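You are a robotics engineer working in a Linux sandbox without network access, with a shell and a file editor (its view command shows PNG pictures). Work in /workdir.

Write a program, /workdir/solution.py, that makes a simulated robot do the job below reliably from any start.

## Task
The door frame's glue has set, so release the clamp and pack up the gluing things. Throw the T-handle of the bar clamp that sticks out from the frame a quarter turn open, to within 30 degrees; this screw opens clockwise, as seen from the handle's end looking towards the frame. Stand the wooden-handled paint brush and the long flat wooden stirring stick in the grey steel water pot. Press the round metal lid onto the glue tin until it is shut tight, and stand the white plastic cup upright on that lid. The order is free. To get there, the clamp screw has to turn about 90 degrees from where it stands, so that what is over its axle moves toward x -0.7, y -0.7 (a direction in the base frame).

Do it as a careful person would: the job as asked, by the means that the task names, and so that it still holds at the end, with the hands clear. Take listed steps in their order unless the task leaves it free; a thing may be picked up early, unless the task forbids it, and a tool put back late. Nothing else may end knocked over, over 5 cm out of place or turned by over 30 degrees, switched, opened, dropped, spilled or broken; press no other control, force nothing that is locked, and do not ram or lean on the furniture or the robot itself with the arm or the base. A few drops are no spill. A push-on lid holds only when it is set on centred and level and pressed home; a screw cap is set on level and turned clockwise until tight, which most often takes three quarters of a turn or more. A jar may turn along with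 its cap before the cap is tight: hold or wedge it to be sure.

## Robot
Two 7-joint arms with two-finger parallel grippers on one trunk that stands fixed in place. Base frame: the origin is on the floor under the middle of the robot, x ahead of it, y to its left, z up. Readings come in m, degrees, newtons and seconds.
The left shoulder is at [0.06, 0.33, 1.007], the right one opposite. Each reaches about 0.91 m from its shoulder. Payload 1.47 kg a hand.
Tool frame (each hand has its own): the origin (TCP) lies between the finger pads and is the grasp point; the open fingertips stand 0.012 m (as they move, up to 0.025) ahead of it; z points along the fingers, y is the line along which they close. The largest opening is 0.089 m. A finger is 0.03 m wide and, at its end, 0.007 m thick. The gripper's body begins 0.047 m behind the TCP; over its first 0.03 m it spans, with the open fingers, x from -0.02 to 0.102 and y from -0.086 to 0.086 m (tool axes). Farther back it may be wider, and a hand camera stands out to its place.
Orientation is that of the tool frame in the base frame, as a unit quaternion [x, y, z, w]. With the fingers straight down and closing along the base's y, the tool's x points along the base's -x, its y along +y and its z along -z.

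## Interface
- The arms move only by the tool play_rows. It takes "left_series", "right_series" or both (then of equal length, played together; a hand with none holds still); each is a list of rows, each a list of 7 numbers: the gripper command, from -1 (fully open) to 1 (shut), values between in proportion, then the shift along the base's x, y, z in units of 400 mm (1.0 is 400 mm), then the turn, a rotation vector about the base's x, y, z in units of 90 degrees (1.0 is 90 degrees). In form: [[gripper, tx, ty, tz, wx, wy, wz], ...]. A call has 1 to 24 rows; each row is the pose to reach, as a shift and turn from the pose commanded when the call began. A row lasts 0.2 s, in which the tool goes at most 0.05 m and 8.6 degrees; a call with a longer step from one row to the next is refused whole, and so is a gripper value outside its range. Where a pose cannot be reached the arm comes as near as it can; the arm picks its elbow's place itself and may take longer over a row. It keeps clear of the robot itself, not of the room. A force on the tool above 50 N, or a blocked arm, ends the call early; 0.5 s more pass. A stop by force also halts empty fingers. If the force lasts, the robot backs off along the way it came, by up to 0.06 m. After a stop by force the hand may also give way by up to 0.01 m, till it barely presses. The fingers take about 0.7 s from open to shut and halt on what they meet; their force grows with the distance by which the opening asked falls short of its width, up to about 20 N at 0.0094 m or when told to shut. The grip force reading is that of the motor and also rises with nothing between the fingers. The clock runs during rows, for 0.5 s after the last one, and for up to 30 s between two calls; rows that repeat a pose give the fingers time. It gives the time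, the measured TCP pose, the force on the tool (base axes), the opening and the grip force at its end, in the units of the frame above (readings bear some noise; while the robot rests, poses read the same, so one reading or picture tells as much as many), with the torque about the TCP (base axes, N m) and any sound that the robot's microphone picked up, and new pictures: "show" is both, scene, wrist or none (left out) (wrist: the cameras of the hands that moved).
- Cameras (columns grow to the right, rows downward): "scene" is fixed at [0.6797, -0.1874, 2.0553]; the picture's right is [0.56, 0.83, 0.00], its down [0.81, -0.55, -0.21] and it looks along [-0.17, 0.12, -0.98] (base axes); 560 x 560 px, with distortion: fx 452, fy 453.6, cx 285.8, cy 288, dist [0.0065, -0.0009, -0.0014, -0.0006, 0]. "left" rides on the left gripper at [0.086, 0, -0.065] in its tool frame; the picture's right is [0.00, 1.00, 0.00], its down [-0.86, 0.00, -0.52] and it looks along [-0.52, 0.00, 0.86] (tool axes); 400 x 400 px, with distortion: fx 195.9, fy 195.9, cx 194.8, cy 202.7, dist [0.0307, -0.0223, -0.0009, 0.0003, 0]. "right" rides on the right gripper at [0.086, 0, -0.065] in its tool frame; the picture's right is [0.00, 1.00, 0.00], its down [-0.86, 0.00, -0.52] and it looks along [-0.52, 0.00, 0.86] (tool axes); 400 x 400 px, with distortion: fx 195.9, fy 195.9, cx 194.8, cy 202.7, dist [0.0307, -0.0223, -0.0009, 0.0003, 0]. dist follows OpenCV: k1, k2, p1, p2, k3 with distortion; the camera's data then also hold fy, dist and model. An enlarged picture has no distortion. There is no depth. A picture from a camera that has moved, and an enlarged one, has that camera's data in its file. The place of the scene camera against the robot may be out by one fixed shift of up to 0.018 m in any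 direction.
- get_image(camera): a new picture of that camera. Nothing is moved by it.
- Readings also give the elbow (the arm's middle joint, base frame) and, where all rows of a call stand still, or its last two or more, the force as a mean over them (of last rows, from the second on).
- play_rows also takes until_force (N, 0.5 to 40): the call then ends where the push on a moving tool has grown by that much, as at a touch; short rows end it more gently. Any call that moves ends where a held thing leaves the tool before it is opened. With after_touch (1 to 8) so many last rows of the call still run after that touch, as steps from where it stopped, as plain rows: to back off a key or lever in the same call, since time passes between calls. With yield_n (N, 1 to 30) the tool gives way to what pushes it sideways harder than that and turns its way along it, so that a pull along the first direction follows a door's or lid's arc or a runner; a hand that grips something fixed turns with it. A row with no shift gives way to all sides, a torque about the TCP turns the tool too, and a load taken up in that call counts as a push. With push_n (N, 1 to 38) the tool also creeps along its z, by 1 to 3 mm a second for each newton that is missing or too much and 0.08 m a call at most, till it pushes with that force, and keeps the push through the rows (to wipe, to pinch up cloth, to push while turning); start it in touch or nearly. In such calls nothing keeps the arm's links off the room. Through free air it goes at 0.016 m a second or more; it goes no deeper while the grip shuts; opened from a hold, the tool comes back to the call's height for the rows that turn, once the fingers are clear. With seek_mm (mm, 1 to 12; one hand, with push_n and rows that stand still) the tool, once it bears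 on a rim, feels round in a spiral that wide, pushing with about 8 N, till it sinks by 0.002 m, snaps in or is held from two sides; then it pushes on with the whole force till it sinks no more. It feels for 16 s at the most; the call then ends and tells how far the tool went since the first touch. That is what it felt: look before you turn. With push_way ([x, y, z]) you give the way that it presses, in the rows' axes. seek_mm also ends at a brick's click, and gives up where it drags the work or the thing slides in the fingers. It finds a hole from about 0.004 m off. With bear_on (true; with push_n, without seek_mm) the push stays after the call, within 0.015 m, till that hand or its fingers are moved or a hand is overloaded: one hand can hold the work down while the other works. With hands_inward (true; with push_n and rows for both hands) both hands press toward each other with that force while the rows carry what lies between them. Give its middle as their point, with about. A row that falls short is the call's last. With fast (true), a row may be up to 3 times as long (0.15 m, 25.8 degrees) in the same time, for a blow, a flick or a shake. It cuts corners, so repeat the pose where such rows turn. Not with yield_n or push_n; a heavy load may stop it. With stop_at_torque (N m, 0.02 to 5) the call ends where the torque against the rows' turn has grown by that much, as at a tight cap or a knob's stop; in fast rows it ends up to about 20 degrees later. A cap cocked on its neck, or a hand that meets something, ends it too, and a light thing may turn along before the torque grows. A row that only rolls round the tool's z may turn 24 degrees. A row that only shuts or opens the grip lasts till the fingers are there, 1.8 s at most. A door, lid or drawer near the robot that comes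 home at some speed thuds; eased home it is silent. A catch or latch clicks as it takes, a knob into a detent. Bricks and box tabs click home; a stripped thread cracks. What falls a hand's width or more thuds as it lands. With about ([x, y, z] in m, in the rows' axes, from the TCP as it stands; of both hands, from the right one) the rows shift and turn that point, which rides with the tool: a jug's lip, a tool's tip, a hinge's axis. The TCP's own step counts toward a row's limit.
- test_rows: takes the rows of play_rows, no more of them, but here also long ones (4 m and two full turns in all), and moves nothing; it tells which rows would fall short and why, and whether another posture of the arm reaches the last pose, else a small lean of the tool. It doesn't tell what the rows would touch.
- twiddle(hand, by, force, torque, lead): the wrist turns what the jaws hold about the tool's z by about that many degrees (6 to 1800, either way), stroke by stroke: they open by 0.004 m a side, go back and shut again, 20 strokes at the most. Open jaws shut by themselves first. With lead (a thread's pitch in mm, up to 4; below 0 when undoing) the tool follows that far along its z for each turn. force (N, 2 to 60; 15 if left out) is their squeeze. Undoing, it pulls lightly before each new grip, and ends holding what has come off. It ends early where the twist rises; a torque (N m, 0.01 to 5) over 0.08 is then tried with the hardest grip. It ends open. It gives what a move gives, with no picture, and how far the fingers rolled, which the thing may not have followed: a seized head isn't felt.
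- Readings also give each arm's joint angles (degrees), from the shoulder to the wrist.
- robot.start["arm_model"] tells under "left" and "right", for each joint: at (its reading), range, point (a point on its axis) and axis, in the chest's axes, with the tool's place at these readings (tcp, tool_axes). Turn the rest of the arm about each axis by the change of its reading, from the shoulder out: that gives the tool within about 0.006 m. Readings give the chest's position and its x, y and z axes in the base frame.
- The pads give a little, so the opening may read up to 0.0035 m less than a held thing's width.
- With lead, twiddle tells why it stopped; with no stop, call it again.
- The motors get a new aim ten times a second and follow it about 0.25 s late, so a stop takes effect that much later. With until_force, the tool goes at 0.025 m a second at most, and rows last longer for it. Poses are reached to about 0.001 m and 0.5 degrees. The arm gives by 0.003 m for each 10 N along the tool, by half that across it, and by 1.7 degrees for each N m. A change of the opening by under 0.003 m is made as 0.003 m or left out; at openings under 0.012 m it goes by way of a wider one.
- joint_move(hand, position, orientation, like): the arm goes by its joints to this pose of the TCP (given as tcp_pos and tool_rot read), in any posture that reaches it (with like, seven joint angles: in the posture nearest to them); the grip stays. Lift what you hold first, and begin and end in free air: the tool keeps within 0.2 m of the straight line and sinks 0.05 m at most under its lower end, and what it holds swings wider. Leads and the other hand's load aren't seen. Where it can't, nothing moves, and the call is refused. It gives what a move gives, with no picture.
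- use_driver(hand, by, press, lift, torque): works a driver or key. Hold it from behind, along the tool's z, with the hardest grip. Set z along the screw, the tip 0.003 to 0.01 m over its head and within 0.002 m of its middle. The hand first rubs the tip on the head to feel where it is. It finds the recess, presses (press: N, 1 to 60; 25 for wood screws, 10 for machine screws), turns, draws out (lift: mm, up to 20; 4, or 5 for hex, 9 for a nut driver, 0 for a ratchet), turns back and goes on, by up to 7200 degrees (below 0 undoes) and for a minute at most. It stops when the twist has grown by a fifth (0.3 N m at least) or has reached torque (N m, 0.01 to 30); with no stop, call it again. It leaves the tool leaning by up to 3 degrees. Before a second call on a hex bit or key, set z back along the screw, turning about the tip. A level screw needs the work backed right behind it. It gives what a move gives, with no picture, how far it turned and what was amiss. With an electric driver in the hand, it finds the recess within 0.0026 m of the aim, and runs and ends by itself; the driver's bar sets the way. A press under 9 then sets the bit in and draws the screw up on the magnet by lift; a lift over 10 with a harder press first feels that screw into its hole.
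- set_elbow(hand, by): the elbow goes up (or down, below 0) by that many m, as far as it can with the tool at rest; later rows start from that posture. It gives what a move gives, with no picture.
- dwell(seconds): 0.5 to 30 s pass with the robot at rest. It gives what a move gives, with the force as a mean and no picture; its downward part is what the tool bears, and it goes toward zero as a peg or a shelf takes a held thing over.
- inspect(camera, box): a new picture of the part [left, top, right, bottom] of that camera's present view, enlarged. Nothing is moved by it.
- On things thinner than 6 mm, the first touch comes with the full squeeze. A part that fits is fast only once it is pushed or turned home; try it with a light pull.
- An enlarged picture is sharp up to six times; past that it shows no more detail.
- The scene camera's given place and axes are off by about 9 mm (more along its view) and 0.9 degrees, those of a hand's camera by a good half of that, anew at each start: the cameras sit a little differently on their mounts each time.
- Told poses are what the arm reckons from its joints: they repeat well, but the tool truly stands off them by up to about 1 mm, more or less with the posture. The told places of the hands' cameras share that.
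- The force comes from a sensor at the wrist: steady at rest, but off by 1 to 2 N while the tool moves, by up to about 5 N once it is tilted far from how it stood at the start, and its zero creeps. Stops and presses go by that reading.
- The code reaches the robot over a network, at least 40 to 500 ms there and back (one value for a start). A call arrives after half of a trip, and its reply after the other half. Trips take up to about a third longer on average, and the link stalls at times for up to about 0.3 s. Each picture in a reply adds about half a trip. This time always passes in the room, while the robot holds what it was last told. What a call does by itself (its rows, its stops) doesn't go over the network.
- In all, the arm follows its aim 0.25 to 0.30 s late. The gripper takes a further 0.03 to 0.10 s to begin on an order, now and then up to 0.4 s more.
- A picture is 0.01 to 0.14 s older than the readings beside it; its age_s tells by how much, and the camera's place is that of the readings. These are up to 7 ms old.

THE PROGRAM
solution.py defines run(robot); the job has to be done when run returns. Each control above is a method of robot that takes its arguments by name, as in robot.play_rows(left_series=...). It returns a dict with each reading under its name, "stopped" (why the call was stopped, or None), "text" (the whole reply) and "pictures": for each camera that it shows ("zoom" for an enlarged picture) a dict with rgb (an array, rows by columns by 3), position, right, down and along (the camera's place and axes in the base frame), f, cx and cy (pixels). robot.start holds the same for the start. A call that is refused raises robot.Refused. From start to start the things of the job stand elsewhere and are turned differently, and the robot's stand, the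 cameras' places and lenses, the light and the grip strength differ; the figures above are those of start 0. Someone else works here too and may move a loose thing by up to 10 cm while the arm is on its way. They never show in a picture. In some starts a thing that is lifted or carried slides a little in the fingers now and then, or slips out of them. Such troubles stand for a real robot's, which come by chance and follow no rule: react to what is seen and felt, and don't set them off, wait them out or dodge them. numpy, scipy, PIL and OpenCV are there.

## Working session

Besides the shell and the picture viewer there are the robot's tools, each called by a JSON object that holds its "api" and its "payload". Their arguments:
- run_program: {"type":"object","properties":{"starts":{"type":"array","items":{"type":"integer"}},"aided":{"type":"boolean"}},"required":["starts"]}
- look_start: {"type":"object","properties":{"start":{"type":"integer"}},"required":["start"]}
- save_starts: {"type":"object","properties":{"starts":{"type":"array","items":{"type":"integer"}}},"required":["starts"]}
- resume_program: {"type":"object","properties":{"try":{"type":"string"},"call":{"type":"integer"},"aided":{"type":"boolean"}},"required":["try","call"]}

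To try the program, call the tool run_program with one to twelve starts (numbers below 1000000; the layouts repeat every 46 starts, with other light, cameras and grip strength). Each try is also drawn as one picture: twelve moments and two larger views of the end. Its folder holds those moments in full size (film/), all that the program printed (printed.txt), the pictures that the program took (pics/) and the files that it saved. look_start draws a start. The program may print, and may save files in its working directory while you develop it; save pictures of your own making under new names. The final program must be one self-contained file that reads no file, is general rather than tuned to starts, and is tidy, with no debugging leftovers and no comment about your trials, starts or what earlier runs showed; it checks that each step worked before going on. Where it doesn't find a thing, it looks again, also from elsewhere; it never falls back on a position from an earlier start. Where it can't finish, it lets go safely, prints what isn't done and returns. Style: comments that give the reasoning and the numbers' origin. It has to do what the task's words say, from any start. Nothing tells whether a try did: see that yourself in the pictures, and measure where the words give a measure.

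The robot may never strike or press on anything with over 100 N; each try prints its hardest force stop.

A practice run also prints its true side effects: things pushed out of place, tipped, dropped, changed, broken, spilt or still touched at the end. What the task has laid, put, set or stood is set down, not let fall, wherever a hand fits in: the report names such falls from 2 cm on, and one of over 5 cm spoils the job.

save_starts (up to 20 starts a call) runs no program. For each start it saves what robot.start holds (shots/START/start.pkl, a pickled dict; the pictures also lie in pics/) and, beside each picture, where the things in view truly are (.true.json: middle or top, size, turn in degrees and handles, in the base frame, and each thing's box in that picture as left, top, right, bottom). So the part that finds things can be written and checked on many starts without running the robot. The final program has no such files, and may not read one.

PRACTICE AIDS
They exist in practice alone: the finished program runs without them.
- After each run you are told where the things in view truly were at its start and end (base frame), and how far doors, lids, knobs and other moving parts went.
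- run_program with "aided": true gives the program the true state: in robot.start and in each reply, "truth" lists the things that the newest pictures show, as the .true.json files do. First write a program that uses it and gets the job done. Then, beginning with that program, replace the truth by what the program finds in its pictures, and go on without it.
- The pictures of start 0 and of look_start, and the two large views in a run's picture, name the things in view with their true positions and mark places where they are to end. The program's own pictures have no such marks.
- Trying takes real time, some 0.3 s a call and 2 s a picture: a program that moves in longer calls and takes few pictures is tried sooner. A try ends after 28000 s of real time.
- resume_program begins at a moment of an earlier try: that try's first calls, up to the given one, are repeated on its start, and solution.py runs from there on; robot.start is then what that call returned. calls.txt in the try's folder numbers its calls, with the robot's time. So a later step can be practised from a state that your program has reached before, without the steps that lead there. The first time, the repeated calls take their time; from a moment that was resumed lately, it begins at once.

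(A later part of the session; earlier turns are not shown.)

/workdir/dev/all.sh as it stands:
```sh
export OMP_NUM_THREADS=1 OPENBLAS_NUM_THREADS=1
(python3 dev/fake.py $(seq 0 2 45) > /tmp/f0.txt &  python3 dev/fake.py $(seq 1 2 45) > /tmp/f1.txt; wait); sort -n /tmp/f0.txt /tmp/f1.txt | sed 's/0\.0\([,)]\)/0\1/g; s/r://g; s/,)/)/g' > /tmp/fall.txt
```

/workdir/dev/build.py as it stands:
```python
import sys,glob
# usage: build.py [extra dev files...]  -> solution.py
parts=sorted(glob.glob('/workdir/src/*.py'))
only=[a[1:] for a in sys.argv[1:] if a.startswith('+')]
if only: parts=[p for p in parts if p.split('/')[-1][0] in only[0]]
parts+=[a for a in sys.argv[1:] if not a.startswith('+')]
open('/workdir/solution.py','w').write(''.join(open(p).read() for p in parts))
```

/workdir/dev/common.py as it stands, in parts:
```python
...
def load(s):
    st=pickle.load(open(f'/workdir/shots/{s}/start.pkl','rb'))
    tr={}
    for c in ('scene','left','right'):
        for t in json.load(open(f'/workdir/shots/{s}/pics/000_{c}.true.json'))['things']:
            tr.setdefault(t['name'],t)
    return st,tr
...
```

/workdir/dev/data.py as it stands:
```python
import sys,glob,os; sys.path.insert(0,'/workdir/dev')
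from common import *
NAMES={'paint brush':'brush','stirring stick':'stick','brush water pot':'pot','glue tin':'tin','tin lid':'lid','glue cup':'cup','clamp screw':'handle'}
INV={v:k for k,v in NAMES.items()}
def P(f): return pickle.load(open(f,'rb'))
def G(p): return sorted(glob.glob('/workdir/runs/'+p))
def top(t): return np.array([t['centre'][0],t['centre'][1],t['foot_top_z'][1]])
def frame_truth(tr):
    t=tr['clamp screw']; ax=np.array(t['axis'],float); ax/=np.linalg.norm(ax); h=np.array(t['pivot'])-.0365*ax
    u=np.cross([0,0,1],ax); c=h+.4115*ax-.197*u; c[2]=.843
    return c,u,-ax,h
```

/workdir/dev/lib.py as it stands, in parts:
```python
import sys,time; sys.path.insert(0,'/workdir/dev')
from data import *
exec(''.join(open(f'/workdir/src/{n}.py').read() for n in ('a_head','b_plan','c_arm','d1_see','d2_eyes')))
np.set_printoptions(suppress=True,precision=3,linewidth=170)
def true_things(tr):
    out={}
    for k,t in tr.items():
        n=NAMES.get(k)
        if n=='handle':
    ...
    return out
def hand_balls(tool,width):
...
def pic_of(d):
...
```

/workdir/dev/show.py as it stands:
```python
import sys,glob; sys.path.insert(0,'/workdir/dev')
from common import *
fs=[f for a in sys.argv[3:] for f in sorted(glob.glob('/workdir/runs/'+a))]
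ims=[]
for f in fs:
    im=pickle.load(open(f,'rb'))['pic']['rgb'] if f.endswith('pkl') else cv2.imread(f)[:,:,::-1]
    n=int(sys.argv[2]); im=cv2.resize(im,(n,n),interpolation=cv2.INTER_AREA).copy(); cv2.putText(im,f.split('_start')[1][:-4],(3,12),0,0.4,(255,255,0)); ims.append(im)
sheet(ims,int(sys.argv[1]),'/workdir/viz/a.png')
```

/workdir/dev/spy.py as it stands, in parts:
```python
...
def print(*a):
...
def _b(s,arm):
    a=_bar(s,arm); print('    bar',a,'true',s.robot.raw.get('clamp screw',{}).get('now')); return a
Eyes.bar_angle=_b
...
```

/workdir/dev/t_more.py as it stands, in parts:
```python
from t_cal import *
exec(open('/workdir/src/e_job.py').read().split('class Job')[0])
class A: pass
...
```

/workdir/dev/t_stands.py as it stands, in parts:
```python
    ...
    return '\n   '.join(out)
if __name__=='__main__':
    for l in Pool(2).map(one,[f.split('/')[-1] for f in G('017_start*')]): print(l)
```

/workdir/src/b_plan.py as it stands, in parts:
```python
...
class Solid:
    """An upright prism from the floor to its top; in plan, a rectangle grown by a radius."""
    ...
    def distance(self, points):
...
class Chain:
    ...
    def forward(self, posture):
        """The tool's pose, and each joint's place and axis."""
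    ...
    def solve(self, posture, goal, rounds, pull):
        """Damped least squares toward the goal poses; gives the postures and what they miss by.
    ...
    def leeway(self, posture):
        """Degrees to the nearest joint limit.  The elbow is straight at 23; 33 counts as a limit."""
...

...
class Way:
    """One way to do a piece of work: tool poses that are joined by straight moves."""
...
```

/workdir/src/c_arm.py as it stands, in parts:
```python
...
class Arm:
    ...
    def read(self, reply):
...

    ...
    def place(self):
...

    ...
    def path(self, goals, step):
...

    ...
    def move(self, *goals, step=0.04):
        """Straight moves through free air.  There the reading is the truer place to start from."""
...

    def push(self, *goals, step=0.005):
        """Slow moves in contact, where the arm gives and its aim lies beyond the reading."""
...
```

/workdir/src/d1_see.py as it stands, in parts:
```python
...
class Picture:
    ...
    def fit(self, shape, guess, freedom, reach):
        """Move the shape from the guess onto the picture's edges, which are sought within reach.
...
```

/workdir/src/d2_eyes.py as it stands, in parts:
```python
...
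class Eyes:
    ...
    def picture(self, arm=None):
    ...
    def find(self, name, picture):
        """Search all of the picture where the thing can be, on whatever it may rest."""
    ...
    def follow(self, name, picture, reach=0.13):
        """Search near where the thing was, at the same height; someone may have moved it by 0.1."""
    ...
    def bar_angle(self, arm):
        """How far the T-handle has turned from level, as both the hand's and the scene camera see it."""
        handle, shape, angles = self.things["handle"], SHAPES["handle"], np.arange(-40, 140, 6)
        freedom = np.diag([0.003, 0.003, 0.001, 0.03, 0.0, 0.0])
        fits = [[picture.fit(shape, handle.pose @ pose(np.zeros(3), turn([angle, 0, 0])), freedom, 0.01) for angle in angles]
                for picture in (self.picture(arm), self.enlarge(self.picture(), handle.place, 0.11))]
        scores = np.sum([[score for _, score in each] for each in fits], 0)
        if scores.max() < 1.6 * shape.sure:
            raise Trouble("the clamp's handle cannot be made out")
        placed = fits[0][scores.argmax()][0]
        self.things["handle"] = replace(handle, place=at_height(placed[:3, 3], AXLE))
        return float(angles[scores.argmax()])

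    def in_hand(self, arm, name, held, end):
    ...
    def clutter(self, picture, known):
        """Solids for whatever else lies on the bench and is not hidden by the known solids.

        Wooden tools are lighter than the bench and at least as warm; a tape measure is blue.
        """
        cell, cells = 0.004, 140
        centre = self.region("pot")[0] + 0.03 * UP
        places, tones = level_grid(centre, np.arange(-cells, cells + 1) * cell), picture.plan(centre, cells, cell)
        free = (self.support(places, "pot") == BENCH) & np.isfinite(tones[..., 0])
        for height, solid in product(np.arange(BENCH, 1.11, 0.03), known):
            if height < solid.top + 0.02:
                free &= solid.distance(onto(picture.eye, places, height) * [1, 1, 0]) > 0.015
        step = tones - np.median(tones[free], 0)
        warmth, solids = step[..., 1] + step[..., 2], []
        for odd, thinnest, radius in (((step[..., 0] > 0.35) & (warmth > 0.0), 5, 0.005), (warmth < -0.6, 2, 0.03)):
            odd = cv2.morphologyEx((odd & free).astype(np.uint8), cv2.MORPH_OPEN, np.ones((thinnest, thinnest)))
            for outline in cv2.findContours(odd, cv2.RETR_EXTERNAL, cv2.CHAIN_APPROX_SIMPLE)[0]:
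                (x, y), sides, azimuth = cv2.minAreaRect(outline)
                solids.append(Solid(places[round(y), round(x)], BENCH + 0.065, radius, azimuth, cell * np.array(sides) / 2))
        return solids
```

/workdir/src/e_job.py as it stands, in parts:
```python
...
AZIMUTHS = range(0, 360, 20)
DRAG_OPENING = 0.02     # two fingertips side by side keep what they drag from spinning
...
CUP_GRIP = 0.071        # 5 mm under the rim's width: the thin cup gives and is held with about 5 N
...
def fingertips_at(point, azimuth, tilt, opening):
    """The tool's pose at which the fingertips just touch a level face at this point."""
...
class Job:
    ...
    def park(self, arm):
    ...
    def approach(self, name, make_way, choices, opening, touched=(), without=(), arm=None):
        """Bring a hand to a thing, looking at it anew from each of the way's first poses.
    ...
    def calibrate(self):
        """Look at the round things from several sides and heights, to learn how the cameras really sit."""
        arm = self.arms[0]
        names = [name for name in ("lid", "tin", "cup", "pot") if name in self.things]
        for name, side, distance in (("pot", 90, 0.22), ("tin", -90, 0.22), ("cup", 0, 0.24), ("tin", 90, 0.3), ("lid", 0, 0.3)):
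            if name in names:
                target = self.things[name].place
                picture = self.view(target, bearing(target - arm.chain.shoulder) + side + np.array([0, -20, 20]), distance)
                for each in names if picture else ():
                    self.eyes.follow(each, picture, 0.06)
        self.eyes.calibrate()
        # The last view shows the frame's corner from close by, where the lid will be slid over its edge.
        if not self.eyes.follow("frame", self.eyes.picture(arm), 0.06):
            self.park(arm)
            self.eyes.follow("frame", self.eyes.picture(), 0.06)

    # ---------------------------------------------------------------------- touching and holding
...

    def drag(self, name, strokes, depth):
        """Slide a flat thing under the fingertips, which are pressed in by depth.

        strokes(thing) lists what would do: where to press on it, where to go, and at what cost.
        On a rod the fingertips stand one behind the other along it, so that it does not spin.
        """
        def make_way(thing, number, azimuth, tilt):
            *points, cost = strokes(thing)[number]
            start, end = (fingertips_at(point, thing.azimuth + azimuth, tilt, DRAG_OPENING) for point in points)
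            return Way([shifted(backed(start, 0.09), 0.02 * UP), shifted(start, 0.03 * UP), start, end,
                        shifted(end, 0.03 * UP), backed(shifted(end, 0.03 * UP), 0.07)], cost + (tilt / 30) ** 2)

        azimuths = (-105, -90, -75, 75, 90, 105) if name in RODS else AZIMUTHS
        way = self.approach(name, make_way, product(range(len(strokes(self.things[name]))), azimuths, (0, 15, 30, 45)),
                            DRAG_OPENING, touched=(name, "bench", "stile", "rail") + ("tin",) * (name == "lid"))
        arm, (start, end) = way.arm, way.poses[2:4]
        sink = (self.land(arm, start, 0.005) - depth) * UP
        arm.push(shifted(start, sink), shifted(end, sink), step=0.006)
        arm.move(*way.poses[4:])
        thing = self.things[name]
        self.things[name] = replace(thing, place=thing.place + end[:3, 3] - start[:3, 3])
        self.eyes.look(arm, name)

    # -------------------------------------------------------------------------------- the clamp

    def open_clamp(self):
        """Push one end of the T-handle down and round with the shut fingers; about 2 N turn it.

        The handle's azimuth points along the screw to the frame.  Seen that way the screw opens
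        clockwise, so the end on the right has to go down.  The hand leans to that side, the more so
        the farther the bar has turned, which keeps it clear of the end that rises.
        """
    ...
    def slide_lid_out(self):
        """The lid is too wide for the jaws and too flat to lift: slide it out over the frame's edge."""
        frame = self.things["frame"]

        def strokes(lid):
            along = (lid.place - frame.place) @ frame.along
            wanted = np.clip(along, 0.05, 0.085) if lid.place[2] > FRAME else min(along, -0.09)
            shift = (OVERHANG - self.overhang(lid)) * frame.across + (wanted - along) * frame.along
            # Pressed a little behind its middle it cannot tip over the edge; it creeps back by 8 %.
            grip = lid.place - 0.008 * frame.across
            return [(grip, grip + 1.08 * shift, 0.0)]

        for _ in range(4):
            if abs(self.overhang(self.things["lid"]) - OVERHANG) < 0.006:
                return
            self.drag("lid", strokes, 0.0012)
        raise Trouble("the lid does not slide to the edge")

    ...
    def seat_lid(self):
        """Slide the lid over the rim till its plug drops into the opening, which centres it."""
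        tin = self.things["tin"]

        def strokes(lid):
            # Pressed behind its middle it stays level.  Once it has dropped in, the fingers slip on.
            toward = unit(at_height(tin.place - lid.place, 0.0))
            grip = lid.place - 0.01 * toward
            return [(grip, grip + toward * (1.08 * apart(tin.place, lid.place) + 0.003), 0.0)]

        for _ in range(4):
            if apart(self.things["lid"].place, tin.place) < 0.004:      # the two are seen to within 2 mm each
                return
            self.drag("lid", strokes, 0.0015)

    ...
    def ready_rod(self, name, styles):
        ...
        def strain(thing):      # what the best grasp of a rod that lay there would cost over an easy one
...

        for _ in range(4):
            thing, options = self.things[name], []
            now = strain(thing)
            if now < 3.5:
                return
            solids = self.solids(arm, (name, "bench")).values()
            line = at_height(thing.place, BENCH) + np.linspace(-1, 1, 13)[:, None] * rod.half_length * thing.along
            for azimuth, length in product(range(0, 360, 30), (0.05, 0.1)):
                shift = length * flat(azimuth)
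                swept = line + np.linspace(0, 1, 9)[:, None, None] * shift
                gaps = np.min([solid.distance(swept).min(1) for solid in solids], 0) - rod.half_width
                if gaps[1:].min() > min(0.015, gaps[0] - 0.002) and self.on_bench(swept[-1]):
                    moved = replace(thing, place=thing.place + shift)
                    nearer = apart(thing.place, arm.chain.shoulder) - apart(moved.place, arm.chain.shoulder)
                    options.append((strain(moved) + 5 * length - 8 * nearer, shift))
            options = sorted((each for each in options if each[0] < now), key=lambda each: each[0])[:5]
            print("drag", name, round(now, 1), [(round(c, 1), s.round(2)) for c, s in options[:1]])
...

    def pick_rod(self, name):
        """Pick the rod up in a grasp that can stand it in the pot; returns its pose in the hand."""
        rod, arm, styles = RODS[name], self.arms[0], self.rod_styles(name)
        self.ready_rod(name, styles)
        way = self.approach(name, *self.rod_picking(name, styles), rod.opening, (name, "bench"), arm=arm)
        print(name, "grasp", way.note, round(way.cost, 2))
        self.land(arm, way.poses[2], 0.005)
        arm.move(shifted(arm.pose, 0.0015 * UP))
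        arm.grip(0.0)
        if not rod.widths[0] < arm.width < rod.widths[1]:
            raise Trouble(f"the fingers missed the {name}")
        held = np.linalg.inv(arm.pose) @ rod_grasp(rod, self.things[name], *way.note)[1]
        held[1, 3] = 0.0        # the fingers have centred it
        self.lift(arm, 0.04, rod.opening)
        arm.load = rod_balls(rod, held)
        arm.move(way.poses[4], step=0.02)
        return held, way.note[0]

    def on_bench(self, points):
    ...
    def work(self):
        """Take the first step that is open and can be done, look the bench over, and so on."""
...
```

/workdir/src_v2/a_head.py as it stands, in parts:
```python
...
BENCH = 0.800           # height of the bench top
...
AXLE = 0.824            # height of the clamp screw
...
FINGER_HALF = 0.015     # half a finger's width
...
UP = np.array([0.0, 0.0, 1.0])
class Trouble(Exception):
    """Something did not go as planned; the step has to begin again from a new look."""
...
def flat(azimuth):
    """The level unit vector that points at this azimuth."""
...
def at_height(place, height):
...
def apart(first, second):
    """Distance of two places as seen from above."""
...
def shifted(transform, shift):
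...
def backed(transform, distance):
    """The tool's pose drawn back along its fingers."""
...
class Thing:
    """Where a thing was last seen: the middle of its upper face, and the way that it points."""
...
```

```bash
cd /workdir && grep "scene .* err\|not seen" runs/018_start0/log.txt | head -24; python3 dev/show.py 3 400 '018_start0/L0[0-9][0-9]*bar*.pkl' 
```

```text
    #7 scene frame err 19.7 13.7 0.0 az -0.0
    #8 scene handle err -16.7 17.8 -0.0 az 0.6
    #9 scene cup err 6.5 18.8 0.0 az 0.0
    #10 scene lid err 5.8 18.5 0.0 az 0.0
    #11 scene tin err 6.0 16.0 0.0 az 0.0
    #12 scene pot err 6.9 15.3 0.0 az 0.0
    #13 scene brush err -10.2 17.3 0.0 az 0.5
    #14 scene stick err -5.4 -19.9 0.0 az 0.8
    #20 right lid not seen
    #20 right cup not seen
    #25 right cup not seen
    #30 right pot not seen
    #47 scene cup err -1.3 -1.0 0.0 az 0.0
    #48 scene lid err -1.2 -1.4 0.0 az 0.0
    #49 scene tin err -0.6 -1.3 0.0 az 0.0
    #50 scene pot err -0.6 -1.3 0.0 az 0.0
    #51 scene brush err -0.7 -1.8 0.0 az 0.1
    #52 scene stick err 2.8 1.0 0.0 az 0.5
    #67 scene cup err -1.3 -1.0 0.0 az 0.0
    #68 scene lid err -1.2 -1.4 0.0 az 0.0
    #69 scene tin err -0.6 -1.3 0.0 az 0.0
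    #70 scene pot err -0.6 -1.3 0.0 az 0.0
    #71 scene brush err -0.7 -1.8 0.0 az 0.1
    #72 scene stick err 2.8 1.0 0.0 az 0.5
```

```bash
cd /workdir && sed -n 50,62p runs/018_start0/calls.txt | cut -c1-200; ls runs/018_start7/*bar* | head -3; python3 dev/show.py 3 400 '018_start0/L05[89]*bar*.pkl' '018_start0/L060*.pkl' '018_start7/L0[56]*bar*.pkl'
```

```text
50 51.4 s inspect
51 52.5 s inspect
52 53.2 s inspect
53 55.4 s play_rows
54 57.4 s joint_move
55 59.4 s joint_move
56 61.4 s joint_move
57 61.6 s test_rows
58 61.8 s get_image
59 62.1 s get_image
60 62.5 s inspect
61 64.5 s play_rows
62 66.2 s play_rows
runs/018_start7/L054_right_picture_bar_angle.pkl
runs/018_start7/L055_scene_picture_bar_angle.pkl
runs/018_start7/L056_sceneZ_enlarge_bar_angle.pkl
```

View /workdir/viz/a.png

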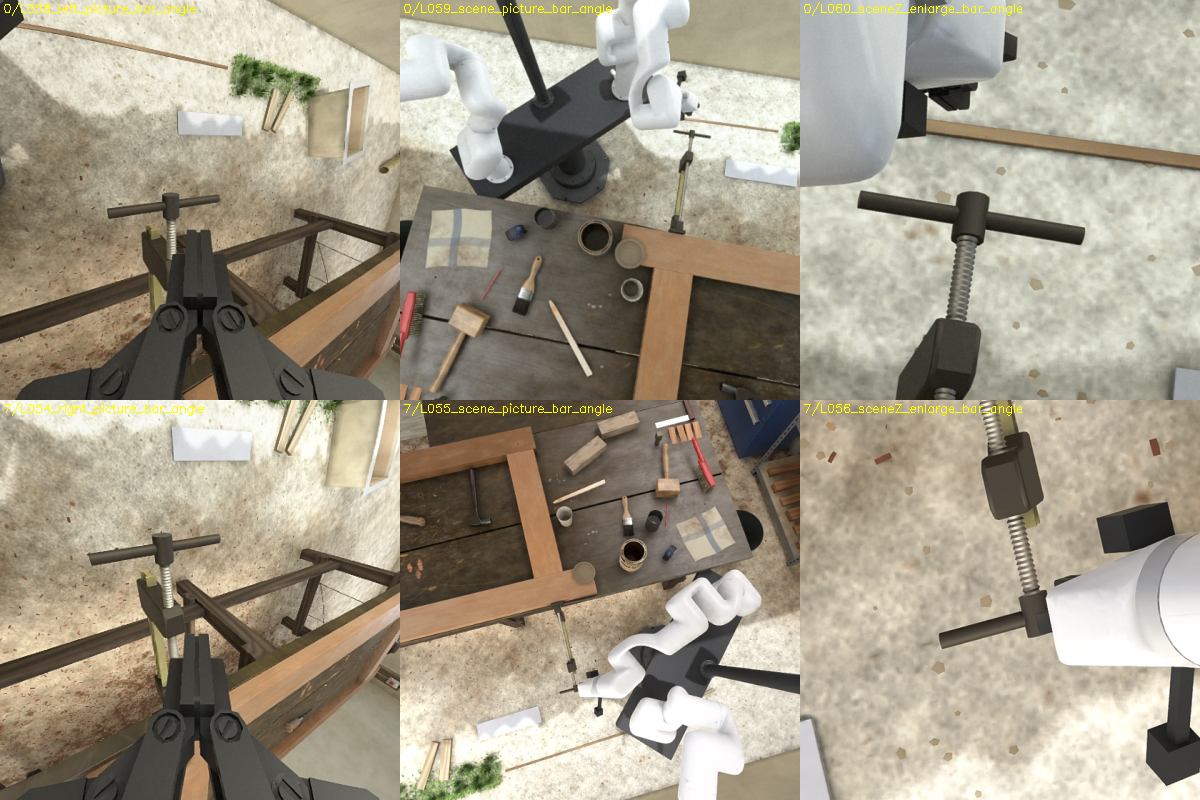

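```bash
cd /workdir && python3 - <<'EOF'
p='src/e_job.py'; s=open(p).read()
def rep(a,b):
    global s
    assert s.count(a)==1,(a,s.count(a))
    s=s.replace(a,b)
rep('''        if not self.eyes.follow("frame", self.eyes.picture(arm), 0.06):
            self.park(arm)
            self.eyes.follow("frame", self.eyes.picture(), 0.06)
''','''        close = self.eyes.follow("frame", self.eyes.picture(arm), 0.06)
        self.park(arm)
        for name in ("handle",) if close else ("frame", "handle"):
            self.eyes.find(name, self.eyes.picture())
''')
open(p,'w').write(s)
p='src/d2_eyes.py'; s=open(p).read()
rep('''        scores = np.sum([[score for _, score in each] for each in fits], 0)
        if scores.max() < 1.6 * shape.sure:
            raise Trouble("the clamp's handle cannot be made out")
        placed = fits[0][scores.argmax()][0]
        self.things["handle"] = replace(handle, place=at_height(placed[:3, 3], AXLE))
        return float(angles[scores.argmax()])
''','''        best = np.sum([[score for _, score in each] for each in fits], 0).argmax()
        placed, score = max((each[best] for each in fits), key=lambda fit: fit[1])
        self.dbg = [round(each[best][1], 2) for each in fits]
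        if score < shape.sure:
            raise Trouble("the clamp's handle cannot be made out")
        self.things["handle"] = replace(handle, place=at_height(placed[:3, 3], AXLE))
        return float(angles[best])
''')
open(p,'w').write(s)
EOF
sed -i "s/print('    bar',a,'true'/print('    bar',a,s.dbg,arm.side,'true'/" dev/spy.py
cut -c1-190 runs/018_start7/log.txt | awk '/^survey/{n++} n>5' | grep -v "scene .* err" | head -90
```

```text
survey [] []
    #134 right lid err 0.4 -1.9 0.0 az 0.0
    #136 right lid err 0.5 -1.9 0.0 az 0.0
    #142 right lid err 0.8 -1.9 0.0 az 0.0
    #167 right lid err -1.9 1.4 0.0 az 0.0
    #169 right lid err -1.4 1.4 0.0 az 0.0
  #173(172) MOVED tin lid [ 0.477 -0.233  0.942] -> [ 0.503 -0.266  0.94 ] rel [-0.012  0.001  0.028] -> [-0.003  0.     0.029] tilt 0 yaw 44.0 w 0.02
    #175 right lid err -2.3 1.3 2.0 az 0.0
    #178 right lid err -2.6 1.6 2.0 az 0.0
    #180 right lid err -2.5 2.2 2.0 az 0.0
  #188 play_rows ['heard: snap']
press [-2.  -0.5 16.8] True
before/after 0.0009000000000000119 -0.00029999999999996696
survey ['lid'] []
    #204 right cup err -0.8 -2.3 0.0 az 0.0
  #205(204) MOVED glue cup [ 0.897 -0.286  0.838] -> [ 0.866 -0.22   0.838] rel [-0.021  0.     0.152] -> [-0.044 -0.07   0.071] tilt 0 yaw -86.0 w 0.0889
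    #206 right cup err -0.5 -1.6 0.0 az 0.0
    #210 right cup err 0.3 -1.8 0.0 az 0.0
    #212 right cup err 0.2 -2.0 0.0 az 0.0
    #224 right cup err 0.6 -1.4 0.0 az 0.0
survey ['cup', 'lid'] []
drag stick 9.0 [(np.float64(1.3), array([-0.09,  0.05,  0.  ]))]
    #237 right stick err -2.1 -1.8 0.0 az -0.5
    #239 right stick err -1.4 -1.0 0.0 az -0.4
    #245 right stick err -1.7 -1.2 0.0 az 0.4
    #251 right brush err 0.7 -0.3 0.0 az -0.4
    #253 right brush err 0.9 -0.9 0.0 az -0.2
brush grasp (1, -0.045, 15) 2.18
    held brush same prior [ 0.6095 -0.4576  0.9186] new [ 0.6095 -0.4576  0.9186] true [0.61, -0.458, 0.918] w 0.026
  #264(263) MOVED paint brush [ 0.646 -0.436  1.116] -> [ 0.491 -0.545  1.065] rel [0.04  0.    0.031] -> [0.03  0.    0.035] tilt 97 yaw 79.0 w 0.0244
brush side 260 0.57
    held brush changed prior [ 0.4901 -0.5518  1.0562] new [ 0.4887 -0.548   1.0576] true [0.491, -0.545, 1.065] w 0.0244
high -0.008883839380637304
  #275(274) MOVED paint brush [ 0.506 -0.476  0.915] -> [ 0.507 -0.473  0.913] rel [0.03  0.    0.035] -> [ 0.031 -0.     0.038] tilt 81 yaw -103.0 w 0.0452
    stands brush True 1.0
survey ['brush', 'cup', 'lid'] []
drag stick 3.6 [(np.float64(0.8), array([-0.09, -0.05,  0.  ]))]
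    #287 right stick err -1.8 -1.5 0.0 az 0.2
    #289 right stick err -4.0 -1.7 0.0 az 0.4
  #293(292) MOVED stirring stick [ 0.822 -0.459  0.804] -> [ 0.817 -0.452  0.804] rel [-0.006 -0.005  0.032] -> [0.063 0.054 0.048] tilt 0 yaw 45.0 w 0.02
    #295 right stick err -2.5 -2.2 0.0 az 0.0
    #299 right stick err 1.2 -0.9 0.0 az 0.2
    #301 right stick err -0.8 -1.3 0.0 az 0.2
stick grasp (1, -0.07, 15) 3.47
  #307 play_rows ['stopped in row 6 (right hand): the held thing left the tool; the commanded pose is now the measured one']
  #307(306) MOVED stirring stick [ 0.818 -0.453  0.804] -> [ 0.818 -0.457  0.804] rel [ 0.064 -0.     0.043] -> [0.051 0.003 0.08 ] tilt 0 yaw 44.0 w 0.0
stick: right arm: stopped in row 6 (right hand): the held thing left the tool; the commanded pose is now the measured one
    stands brush True 1.0
survey ['brush', 'cup', 'lid'] []
    #320 right stick err -1.8 -1.6 0.0 az -0.1
    #322 right stick err 1.0 -1.9 0.0 az -0.1
stick grasp (1, -0.07, 15) 3.77
    held stick same prior [ 0.7904 -0.4524  0.9144] new [ 0.7904 -0.4524  0.9144] true [0.79, -0.452, 0.915] w 0.0203
  #332(331) MOVED stirring stick [ 0.678 -0.475  1.113] -> [ 0.554 -0.585  1.059] rel [ 0.063 -0.001  0.042] -> [ 0.061 -0.     0.046] tilt 67 yaw -52.0 w 0.0203
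stick side 245 1.04
    held stick changed prior [ 0.4739 -0.5659  1.096 ] new [ 0.4739 -0.5611  1.0945] true [0.476, -0.562, 1.098] w 0.0203
high -0.0055187884760004025
  #344(343) MOVED paint brush [ 0.507 -0.473  0.913] -> [ 0.507 -0.471  0.909] rel [0.09  0.011 0.083] -> [0.093 0.012 0.086] tilt 71 yaw -101.0 w 0.0452
  #344(343) MOVED stirring stick [ 0.508 -0.497  0.956] -> [ 0.543 -0.483  0.942] rel [0.06  0.    0.046] -> [ 0.061 -0.026  0.076] tilt 74 yaw -151.0 w 0.0452
    stands brush True 1.0
    stands stick True 1.0
survey ['brush', 'cup', 'lid', 'stick'] []
handle: the clamp's handle cannot be made out
    stands brush True 1.0
    stands stick True 1.0
survey ['brush', 'cup', 'lid', 'stick'] []
handle: the clamp's handle cannot be made out
    stands brush True 1.0
    stands stick True 1.0
survey ['brush', 'cup', 'lid', 'stick'] []
handle: the clamp's handle cannot be made out
    stands brush True 1.0
    stands stick True 1.0
survey ['brush', 'cup', 'lid', 'stick'] []
handle: the clamp's handle cannot be made out
    stands brush True 1.0
    stands stick True 1.0
survey ['brush', 'cup', 'lid', 'stick'] []
Not done: open the clamp.
```

```bash
cd /workdir && cat > dev/trk.py <<'EOF'
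import sys; sys.path.insert(0,'/workdir/dev')
from lib import *
run,name,a,b=sys.argv[1],sys.argv[2],int(sys.argv[3]),int(sys.argv[4])
for f in G(run+'/L*.pkl'):
    n=int(f.split('/L')[1][:3])
    if a<=n<=b and 'Z_' not in f:
        d=P(f); t=d['all'][INV[name]]; T=d['tool']
        print(f.split('/L')[1][:22],t['centre'],t['yaw'],t['tilt'],'tool',T[:3,3],'z',T[:3,2].round(2),'y',T[:3,1].round(2))
EOF
python3 dev/trk.py 018_start7 stick 236 302; sed -n 286,296p runs/018_start7/calls.txt | tr '\n' ';'
```

```text
237_right_picture_look [0.922, -0.458, 0.804] 56.0 0 tool [ 0.847 -0.435  0.919] z [ 0.66 -0.24 -0.71] y [-0.33 -0.94  0.  ]
239_right_picture_look [0.922, -0.458, 0.804] 56.0 0 tool [ 0.908 -0.457  0.866] z [ 0.67 -0.23 -0.7 ] y [-0.33 -0.95 -0.  ]
245_right_picture_look [0.822, -0.459, 0.804] 54.0 0 tool [ 0.76  -0.439  0.913] z [ 0.66 -0.24 -0.71] y [-0.34 -0.94  0.  ]
251_right_picture_look [0.822, -0.459, 0.804] 54.0 0 tool [ 0.636 -0.499  0.938] z [-0.15  0.21 -0.97] y [ 0.81  0.58 -0.  ]
253_right_picture_look [0.822, -0.459, 0.804] 54.0 0 tool [ 0.665 -0.504  0.868] z [-0.15  0.21 -0.97] y [ 0.81  0.58 -0.  ]
261_right_picture_in_h [0.822, -0.459, 0.804] 54.0 0 tool [ 0.637 -0.496  0.938] z [-0.15  0.21 -0.97] y [0.81 0.59 0.  ]
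266_scene_picture_move [0.822, -0.459, 0.804] 54.0 0 tool [ 0.487 -0.571  1.103] z [ 0.17  0.95 -0.26] y [-0.98  0.17 -0.  ]
268_right_picture_in_h [0.822, -0.459, 0.804] 54.0 0 tool [ 0.487 -0.571  1.103] z [ 0.17  0.95 -0.26] y [-0.98  0.17 -0.  ]
272_scene_picture_move [0.822, -0.459, 0.804] 54.0 0 tool [ 0.5   -0.509  0.956] z [ 0.16  0.91 -0.38] y [-0.99  0.17 -0.  ]
279_scene_picture_surv [0.822, -0.459, 0.804] 54.0 0 tool [-0.034 -0.589  1.166] z [-0.   -0.01 -1.  ] y [-0.94  0.34 -0.  ]
287_right_picture_look [0.822, -0.459, 0.804] 54.0 0 tool [ 0.796 -0.453  0.942] z [ 0.24 -0.09 -0.97] y [-0.35 -0.94  0.  ]
289_right_picture_look [0.822, -0.459, 0.804] 54.0 0 tool [ 0.819 -0.463  0.866] z [ 0.24 -0.09 -0.97] y [-0.35 -0.94  0.  ]
295_right_picture_look [0.817, -0.452, 0.804] 45.0 0 tool [ 0.75  -0.37   0.934] z [ 0.25 -0.09 -0.97] y [-0.35 -0.94  0.  ]
299_right_picture_look [0.817, -0.452, 0.804] 45.0 0 tool [ 0.736 -0.501  0.938] z [ 0.18  0.19 -0.97] y [ 0.71 -0.71 -0.  ]
301_right_picture_look [0.817, -0.452, 0.804] 45.0 0 tool [ 0.768 -0.503  0.868] z [ 0.18  0.18 -0.97] y [ 0.71 -0.7  -0.  ]
286 336.7 s test_rows;287 336.8 s get_image;288 338.3 s play_rows;289 338.4 s get_image;290 340.3 s play_rows;291 341.5 s play_rows;292 343.0 s play_rows;293 347.6 s play_rows;294 349.2 s play_rows;295 349.2 s get_image;296 350.9 s play_rows;
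```

```bash
cd /workdir && python3 - <<'EOF'
p='src/e_job.py'; s=open(p).read()
def rep(a,b):
    global s
    assert s.count(a)==1,(a,s.count(a))
    s=s.replace(a,b)
def sub(a,b,new):
    global s
    i=s.index(a); j=s.index(b,i) if b else len(s)
    s=s[:i]+new+s[j:]
sub('    def drag(self','    # -------------------------------------------------------------------------------- the clamp','''    def drag(self, name, strokes, azimuths, depth):
        """Slide a thing along with the fingertips, which go lower than their first touch by depth.

        strokes(thing) lists what would do: where to touch down, where to go, and at what cost.
        The hand's azimuths count from the thing's own.
        """
        def make_way(thing, number, azimuth, tilt):
            *points, cost = strokes(thing)[number]
            start, end = (fingertips_at(point, thing.azimuth + azimuth, tilt, DRAG_OPENING) for point in points)
            return Way([shifted(backed(start, 0.09), 0.02 * UP), shifted(start, 0.035 * UP), start, end,
                        shifted(end, 0.035 * UP), backed(shifted(end, 0.035 * UP), 0.07)], cost + (tilt / 30) ** 2)

        choices = product(range(len(strokes(self.things[name]))), azimuths, (0, 15, 30, 45, 55))
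        way = self.approach(name, make_way, choices, DRAG_OPENING,
                            (name, "bench") + ("stile", "rail", "tin") * (name == "lid"))
        arm, (start, end) = way.arm, way.poses[2:4]
        sink = (self.land(arm, start, 0.005) - depth) * UP
        arm.push(shifted(start, sink), shifted(end, sink), step=0.006)
        arm.move(*way.poses[4:])
        thing = self.things[name]
        self.things[name] = replace(thing, place=thing.place + end[:3, 3] - start[:3, 3])
        self.eyes.look(arm, name)

''')
rep('self.drag("lid", strokes, 0.0012)','self.drag("lid", strokes, AZIMUTHS, 0.0012)')
rep('self.drag("lid", strokes, 0.0015)','self.drag("lid", strokes, AZIMUTHS, 0.0015)')
sub('            for azimuth, length in product(range(0, 360, 30)','    def pick_rod','''            for azimuth, length in product((-120, -90, -60, 60, 90, 120), (0.03, 0.06, 0.1)):
                shift = length * flat(thing.azimuth + azimuth)
                swept = line + np.linspace(0, 1, 9)[:, None, None] * shift
                gaps = np.min([solid.distance(swept).min(1) for solid in solids], 0) - rod.half_width
                if gaps[1:].min() > min(0.015, gaps[0] - 0.002) and self.on_bench(swept[-1]):
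                    moved = replace(thing, place=thing.place + shift)
                    nearer = apart(thing.place, arm.chain.shoulder) - apart(moved.place, arm.chain.shoulder)
                    options.append((strain(moved) + 5 * length - 8 * nearer, shift))
            options = sorted((each for each in options if each[0] < now), key=lambda each: each[0])[:5]
            print("drag", name, round(now, 1), [(round(c, 1), s.round(2)) for c, s in options[:1]])

            def strokes(seen):      # the fingertips come down 6 mm behind it and sweep it along
                sides = [np.sign(shift @ seen.across) * seen.across for _, shift in options]
                points = at_height(seen.place, BENCH) - (rod.half_width + FINGER_HALF + 0.006) * np.reshape(sides, (-1, 3))
                return [(point, point + shift + 0.006 * side, cost)
                        for point, side, (cost, shift) in zip(points, sides, options)]
            try:
                self.drag(name, strokes, (-105, -90, -75, 75, 90, 105), -0.002)
            except NoRoute:
                return

''')
open(p,'w').write(s)
EOF
cat > dev/fake.py <<'EOF'
"""Kinematic stand-in for the robot: checks the planning on all layouts offline."""
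import sys,time,io,contextlib; sys.path.insert(0,'/workdir/dev')
from lib import *
exec(open('/workdir/src/e_job.py').read())
class Eyes(Eyes):
    def picture(s,arm=None): return None
    def follow(s,*a): return True
    def find(s,*a): return True
    def moved(s,name): return False
    def calibrate(s): pass
    def look(s,arm,name):
        if name=='lid' and s.things['lid'].place[2]>0.94 and apart(s.things['lid'].place,s.things['tin'].place)<0.01: s.things['lid']=Thing(at_height(s.things['tin'].place,0.943))
        return s.things[name]
    def bar_angle(s,arm):
        s.k=getattr(s,'k',0)+1; return 0 if s.k==1 else 90
    def in_hand(s,arm,name,held,end): return held
class FArm(Arm):
    def play(s,poses,**kw):
        s.parked=False
        for T in poses:
            q,m=s.chain.solve(s.posture[None],T[None],3,0.02); s.posture=q[0]
            if m[0]>0.003 or s.chain.leeway(q[0])<0: raise Trouble('fake: short %.3f %s'%(m[0],q[0].round()))
        s.pose=s.aim=poses[-1]; s.text='snap'; return False
    def can_go(s,g): return True
    def grip(s,o):
        s.opening=o; s.width={0.0:s.robot.expect,CUP_GRIP:0.075}.get(o,o)
    def swing(s,q,goal):
        s.robot.swing+=np.abs(q-s.posture).max(); s.posture=q; s.pose=s.aim=s.chain.forward(q)[0] if goal is None else goal; s.parked=False
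Arm=FArm
class FJob(Job):
    def attempt(s,name,*actions):
        for a in actions: a()
        return True
    def survey(s):
        for arm in s.arms: s.park(arm)
        if not s.things:
            tr=s.eyes.robot.tr; s.things.update(true_things(tr)); s.eyes.robot.edit(s.things)
            s.clutter=[Solid(np.array(t['centre']),0.865,0.04) for k,t in tr.items() if k=='tape measure']
    def land(s,arm,goal,slack,force=2):
        arm.move(goal); return 0.0
    def begin(s,ways,*a,**k):
        w=super().begin(ways,*a,**k)
        s.log.append('%s:%.1f%s'%(w.arm.side[0],w.cost,str(tuple(round(float(x),2) if abs(x)<1 else int(x) for x in np.atleast_1d(w.note))).replace(' ','') if w.note is not None else '')); return w
    def pick_rod(s,name):
        s.eyes.robot.expect=0.025 if name=='brush' else 0.02; s.log.append(name); return super().pick_rod(name)
    def calibrate(s):
        super().calibrate(); s.log=['cal%d'%len(s.log)]
    def drag(s,name,*a):
        if name!='lid': s.log.append('DRAG-'+name)
        return super().drag(name,*a)
def fake(s,edit=lambda things:None):
    st,tr=load(s)
    class R: start=st; expect=0.007; swing=0
    R.tr=tr; R.edit=edit; j=FJob(R); j.log=[]; t=time.time()
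    try:
        with contextlib.redirect_stdout(io.StringIO()): j.work()
        res='ok' if len(j.done)==5 else 'FAIL '+str(j.done)
    except Trouble as e: res='FAIL '+str(e)
    return ' '.join([str(s),res,'%.0fs'%(time.time()-t),str(int(R.swing))]+j.log)
if __name__=='__main__':
  for s in [int(a) for a in sys.argv[1:]] or range(46): print(fake(s),flush=True)
EOF
grep -c DRAG /tmp/fall.txt; cp /tmp/fall.txt /tmp/fall_old.txt; time bash dev/all.sh; grep -c " ok " /tmp/fall.txt; grep "FAIL\|DRAG" /tmp/fall.txt | sed 's/cal.*\(([0-9,-]*) \)\(\(DRAG\|brush\).*\)/\2/' | cut -c1-220;  grep -o "cal[0-9]" /tmp/fall.txt | sort | uniq -c; grep -c " l:" /tmp/fall.txt
```

```text
18
45
4 ok 8s 3038 brush 2.9(1,-0.06,15) 0.5(80) stick 2.8(-1,-0.07,0) 0.9(80)
5 ok 8s 2919 brush 2.3(1,-0.06,30) 0.6(240) stick 2.5(-1,-0.07,0) 0.6(240)
6 ok 8s 2762 brush 3.8(1,-0.06,15) 0.4(280) stick 1.6(1,-0.07,15) 0.5(280)
7 FAIL no way within reach 8s 2547 DRAG-stick brush 2.0(1,-0.04,15) 0.6(260) stick DRAG-stick
8 ok 8s 2967 brush DRAG-brush 9.2(0,-105,45) 3.8(1,-0.06,30) 0.4(300) stick 1.0(-1,-0.07,30) 0.5(300)
9 ok 8s 2840 DRAG-stick brush 3.1(1,-0.06,30) 0.4(240) stick 1.1(-1,-0.07,30) 0.4(240)
12 ok 8s 2884 brush DRAG-brush 5.9(0,-105,15) 3.5(1,-0.06,0) 1.6(260) stick 1.9(-1,-0.07,15) 0.8(245)
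16 ok 8s 2823 brush 2.8(1,-0.04,15) 1.0(260) stick 1.9(-1,-0.07,30) 0.5(260)
19 ok 8s 2766 brush DRAG-brush 2.2(0,105,15) 1.6(1,-0.06,15) 0.4(260) stick 1.6(-1,-0.07,30) 0.8(245)
20 ok 8s 3073 brush DRAG-brush 5.6(1,-0.06,0) 1.6(100) stick 2.9(-1,-0.04,0) 0.7(100)
22 ok 8s 2882 brush DRAG-brush 4.8(0,-105,15) 3.9(1,-0.06,0) 1.6(240) stick 1.6(1,-0.07,15) 0.5(240)
24 ok 9s 2980 brush 1.8(1,-0.06,30) 0.4(60) stick DRAG-stick 3.2(0,-105,15) 2.1(-1,-0.07,15) 0.6(60)
27 ok 8s 2934 brush DRAG-brush 3.5(0,-105,0) 3.2(1,-0.06,15) 0.6(280) stick 3.1(1,-0.04,15) 0.6(280)
28 ok 9s 3039 brush 0.8(1,-0.06,30) 0.5(120) stick 1.9(1,-0.07,15) 0.8(120)
31 ok 9s 3118 brush 0.8(1,-0.06,30) 0.5(100) stick 1.2(-1,-0.07,30) 0.6(100)
32 ok 9s 2969 brush 1.2(1,-0.06,30) 0.7(120) stick 3.2(1,-0.07,0) 1.0(120)
34 ok 9s 2837 DRAG-brush 6.0(1,-0.04,15) 0.5(0) stick 1.0(-1,-0.07,30) 0.4(0)
36 ok 10s 2902 brush 0.6(1,-0.06,30) 0.3(120) stick 3.2(-1,-0.07,15) 0.8(120)
40 ok 10s 2936 DRAG-brush 3.2(0,-105,0) 3.4(1,-0.06,15) 0.4(300) stick 2.5(1,-0.07,0) 0.6(300)
42 ok 8s 2948 brush DRAG-brush 5.8(0,-105,0) 3.6(1,-0.06,0) 1.5(240) stick 2.6(-1,-0.07,0) 0.7(240)
45 ok 9s 2817 brush DRAG-brush 3.8(0,105,0) 2.6(1,-0.04,15) 0.5(260) stick 1.1(1,-0.07,30) 0.5(260)
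     46 cal5
0
real	3m4.176s
user	5m56.456s
sys	0m0.652s
```

```bash
cd /workdir && python3 - <<'EOF'
p='src/e_job.py'; s=open(p).read()
def rep(a,b):
    global s
    assert s.count(a)==1,(a,s.count(a))
    s=s.replace(a,b)
def sub(a,b,new):
    global s
    i=s.index(a); j=s.index(b,i) if b else len(s)
    s=s[:i]+new+s[j:]
sub('    def drag(self','        choices = product(range(len(strokes','''    def drag(self, name, strokes, azimuths, depth):
        """Slide a flat thing under the fingertips, which are pressed in by depth.

        strokes(thing) lists what would do: where to press on it, where to go, and at what cost.
        The hand's azimuths count from the thing's own.
        """
        def make_way(thing, number, azimuth, tilt):
            *points, cost = strokes(thing)[number]
            # Tilted fingers press with the corners that are on the hand's side of their middle.
            past = (tilt > 0) * 0.013 * np.cos(np.radians(tilt)) * flat(thing.azimuth + azimuth)
            start, end = (fingertips_at(point + past, thing.azimuth + azimuth, tilt, DRAG_OPENING) for point in points)
            return Way([shifted(backed(start, 0.09), 0.02 * UP), shifted(start, 0.03 * UP), start, end,
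                        shifted(end, 0.03 * UP), backed(shifted(end, 0.03 * UP), 0.07)], cost + (tilt / 30) ** 2)

''')
rep('''product((-120, -90, -60, 60, 90, 120), (0.03, 0.06, 0.1)):
                shift = length * flat(thing.azimuth + azimuth)''','''product(range(0, 360, 30), (0.05, 0.1)):
                shift = length * flat(azimuth)''')
sub('            def strokes(seen):','            except NoRoute:\n                return\n\n    def pick_rod','''            def strokes(seen):
                return [(seen.place, seen.place + shift, cost) for cost, shift in options]
            try:        # with the fingertips side by side along the rod, it does not spin
                self.drag(name, strokes, (-105, -90, -75, 75, 90, 105), 0.002)
''')
open(p,'w').write(s)
EOF
time bash dev/all.sh; grep -c " ok " /tmp/fall.txt; grep "FAIL\|DRAG" /tmp/fall.txt | cut -d' ' -f1,2,12- | cut -c1-170
```

```text
46
4 ok 1.0(40,35,0) DRAG-stick 3.1(0,-90,30) brush 2.9(1,-0.06,15) 0.5(80) stick 3.0(-1,-0.07,0) 0.9(80)
5 ok 2.1(0,45,0) DRAG-stick 2.5(0,-90,30) brush 2.3(1,-0.06,30) 0.6(240) stick 2.7(-1,-0.04,15) 0.6(240)
6 ok 0.9(20,35,0) DRAG-stick 2.4(0,75,30) brush 3.8(1,-0.06,15) 0.4(280) stick 1.6(1,-0.07,15) 0.5(280)
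7 ok 2.0(0,45,0) DRAG-stick 7.3(1,-75,45) brush 2.1(1,-0.04,15) 0.6(260) stick DRAG-stick 4.8(4,-105,30) 2.6(1,-0.07,0) 1.0(260)
8 ok 0.9(0,35,0) brush DRAG-brush 3.2(0,105,0) 1.5(1,-0.06,15) 0.5(300) stick 1.0(-1,-0.07,30) 0.5(300)
9 ok 0.9(0,35,0) DRAG-stick 2.2(2,105,15) brush 0.7(1,-0.06,30) 0.4(240) stick 1.1(-1,-0.07,30) 0.4(240)
12 ok 1.0(40,35,0) brush DRAG-brush 2.4(0,-75,0) 1.9(1,-0.06,15) 0.6(260) stick 1.9(-1,-0.07,15) 0.8(245)
16 ok 1.4(0,35,0) DRAG-stick 8.8(0,-75,55) brush 2.8(1,-0.04,15) 1.0(260) stick 3.2(-1,-0.07,30) 0.5(260)
19 ok 2.3(0,45,0) brush DRAG-brush 1.4(0,75,0) 0.9(1,-0.06,15) 0.4(260) stick 1.6(-1,-0.07,30) 0.8(245)
20 ok 0.9(0,35,0) brush DRAG-brush 4.9(0,105,0) DRAG-brush 2.5(0,105,0) 3.1(1,-0.06,15) 0.7(100) stick 2.9(-1,-0.04,0) 0.7(100)
22 ok 2.0(0,45,-30) brush DRAG-brush 4.2(0,-105,15) 3.5(1,-0.06,0) 1.6(240) stick 1.6(1,-0.07,15) 0.5(240)
24 ok 1.0(20,35,0) brush 1.8(1,-0.06,30) 0.4(60) stick DRAG-stick 3.2(3,-105,15) 2.5(-1,-0.07,15) 0.6(60)
27 ok 0.9(0,35,0) brush DRAG-brush 3.4(0,-105,0) 3.0(1,-0.06,15) 0.6(280) stick 3.1(1,-0.04,15) 0.6(280)
28 ok 0.9(20,35,0) DRAG-stick 2.6(0,90,30) brush 0.8(1,-0.06,30) 0.5(120) stick 2.0(1,-0.07,15) 0.8(120)
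31 ok 1.0(20,35,0) DRAG-stick 2.0(0,-105,30) brush 0.8(1,-0.06,30) 0.5(100) stick 1.2(-1,-0.07,30) 0.6(100)
32 ok 1.2(0,35,0) DRAG-stick 3.4(0,90,30) brush 1.2(1,-0.06,30) 0.7(120) stick 3.7(1,-0.1,0) 0.7(120)
34 ok 0.9(20,35,0) brush DRAG-brush 4.4(1,-90,0) 2.7(1,-0.06,30) 0.4(0) stick 1.0(-1,-0.07,30) 0.4(0)
36 ok 0.9(20,35,0) DRAG-stick 10.3(0,-90,30) DRAG-stick 5.5(0,-90,15) DRAG-stick 0.5(0,-90,15) brush 0.7(1,-0.06,30) 0.3(120) stick 1.2(-1,-0.07,30) 0.6(120)
40 ok 0.9(20,35,0) brush DRAG-brush 4.7(0,105,0) DRAG-brush 4.3(0,105,0) DRAG-brush 2.4(0,105,0) 2.9(1,-0.06,15) 0.4(300) stick 2.5(1,-0.07,0) 0.6(300)
42 ok 1.1(0,35,0) brush DRAG-brush 3.9(1,-0.06,0) 1.5(240) stick 2.6(-1,-0.07,0) 0.7(240)
45 ok 1.1(0,35,0) brush DRAG-brush 2.0(0,105,0) 1.7(1,-0.06,15) 0.5(260) stick 1.1(1,-0.07,30) 0.5(260)
real	3m15.932s
user	6m14.336s
sys	0m0.692s
```

```bash
cd /workdir && python3 dev/build.py dev/spy.py; cat > dev/rep.sh <<'EOF'
# usage: rep.sh 019
for d in $(ls -d /workdir/runs/$1_start* | sort -V); do echo "== ${d##*/} $(tail -1 $d/calls.txt)"; grep -v "^survey\|stands .* True\|^press\|heard: snap\| side \|held .* same\|^before\|not seen\| grasp " $d/log.txt | grep -v " err " | grep -v "MOVED tin lid.*w 0.0[12]\|MOVED.*w 0.04[45]" | cut -c1-${2:-150}; grep WRONG $d/log.txt | head -5; done
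EOF
```

```text
(no output)
```

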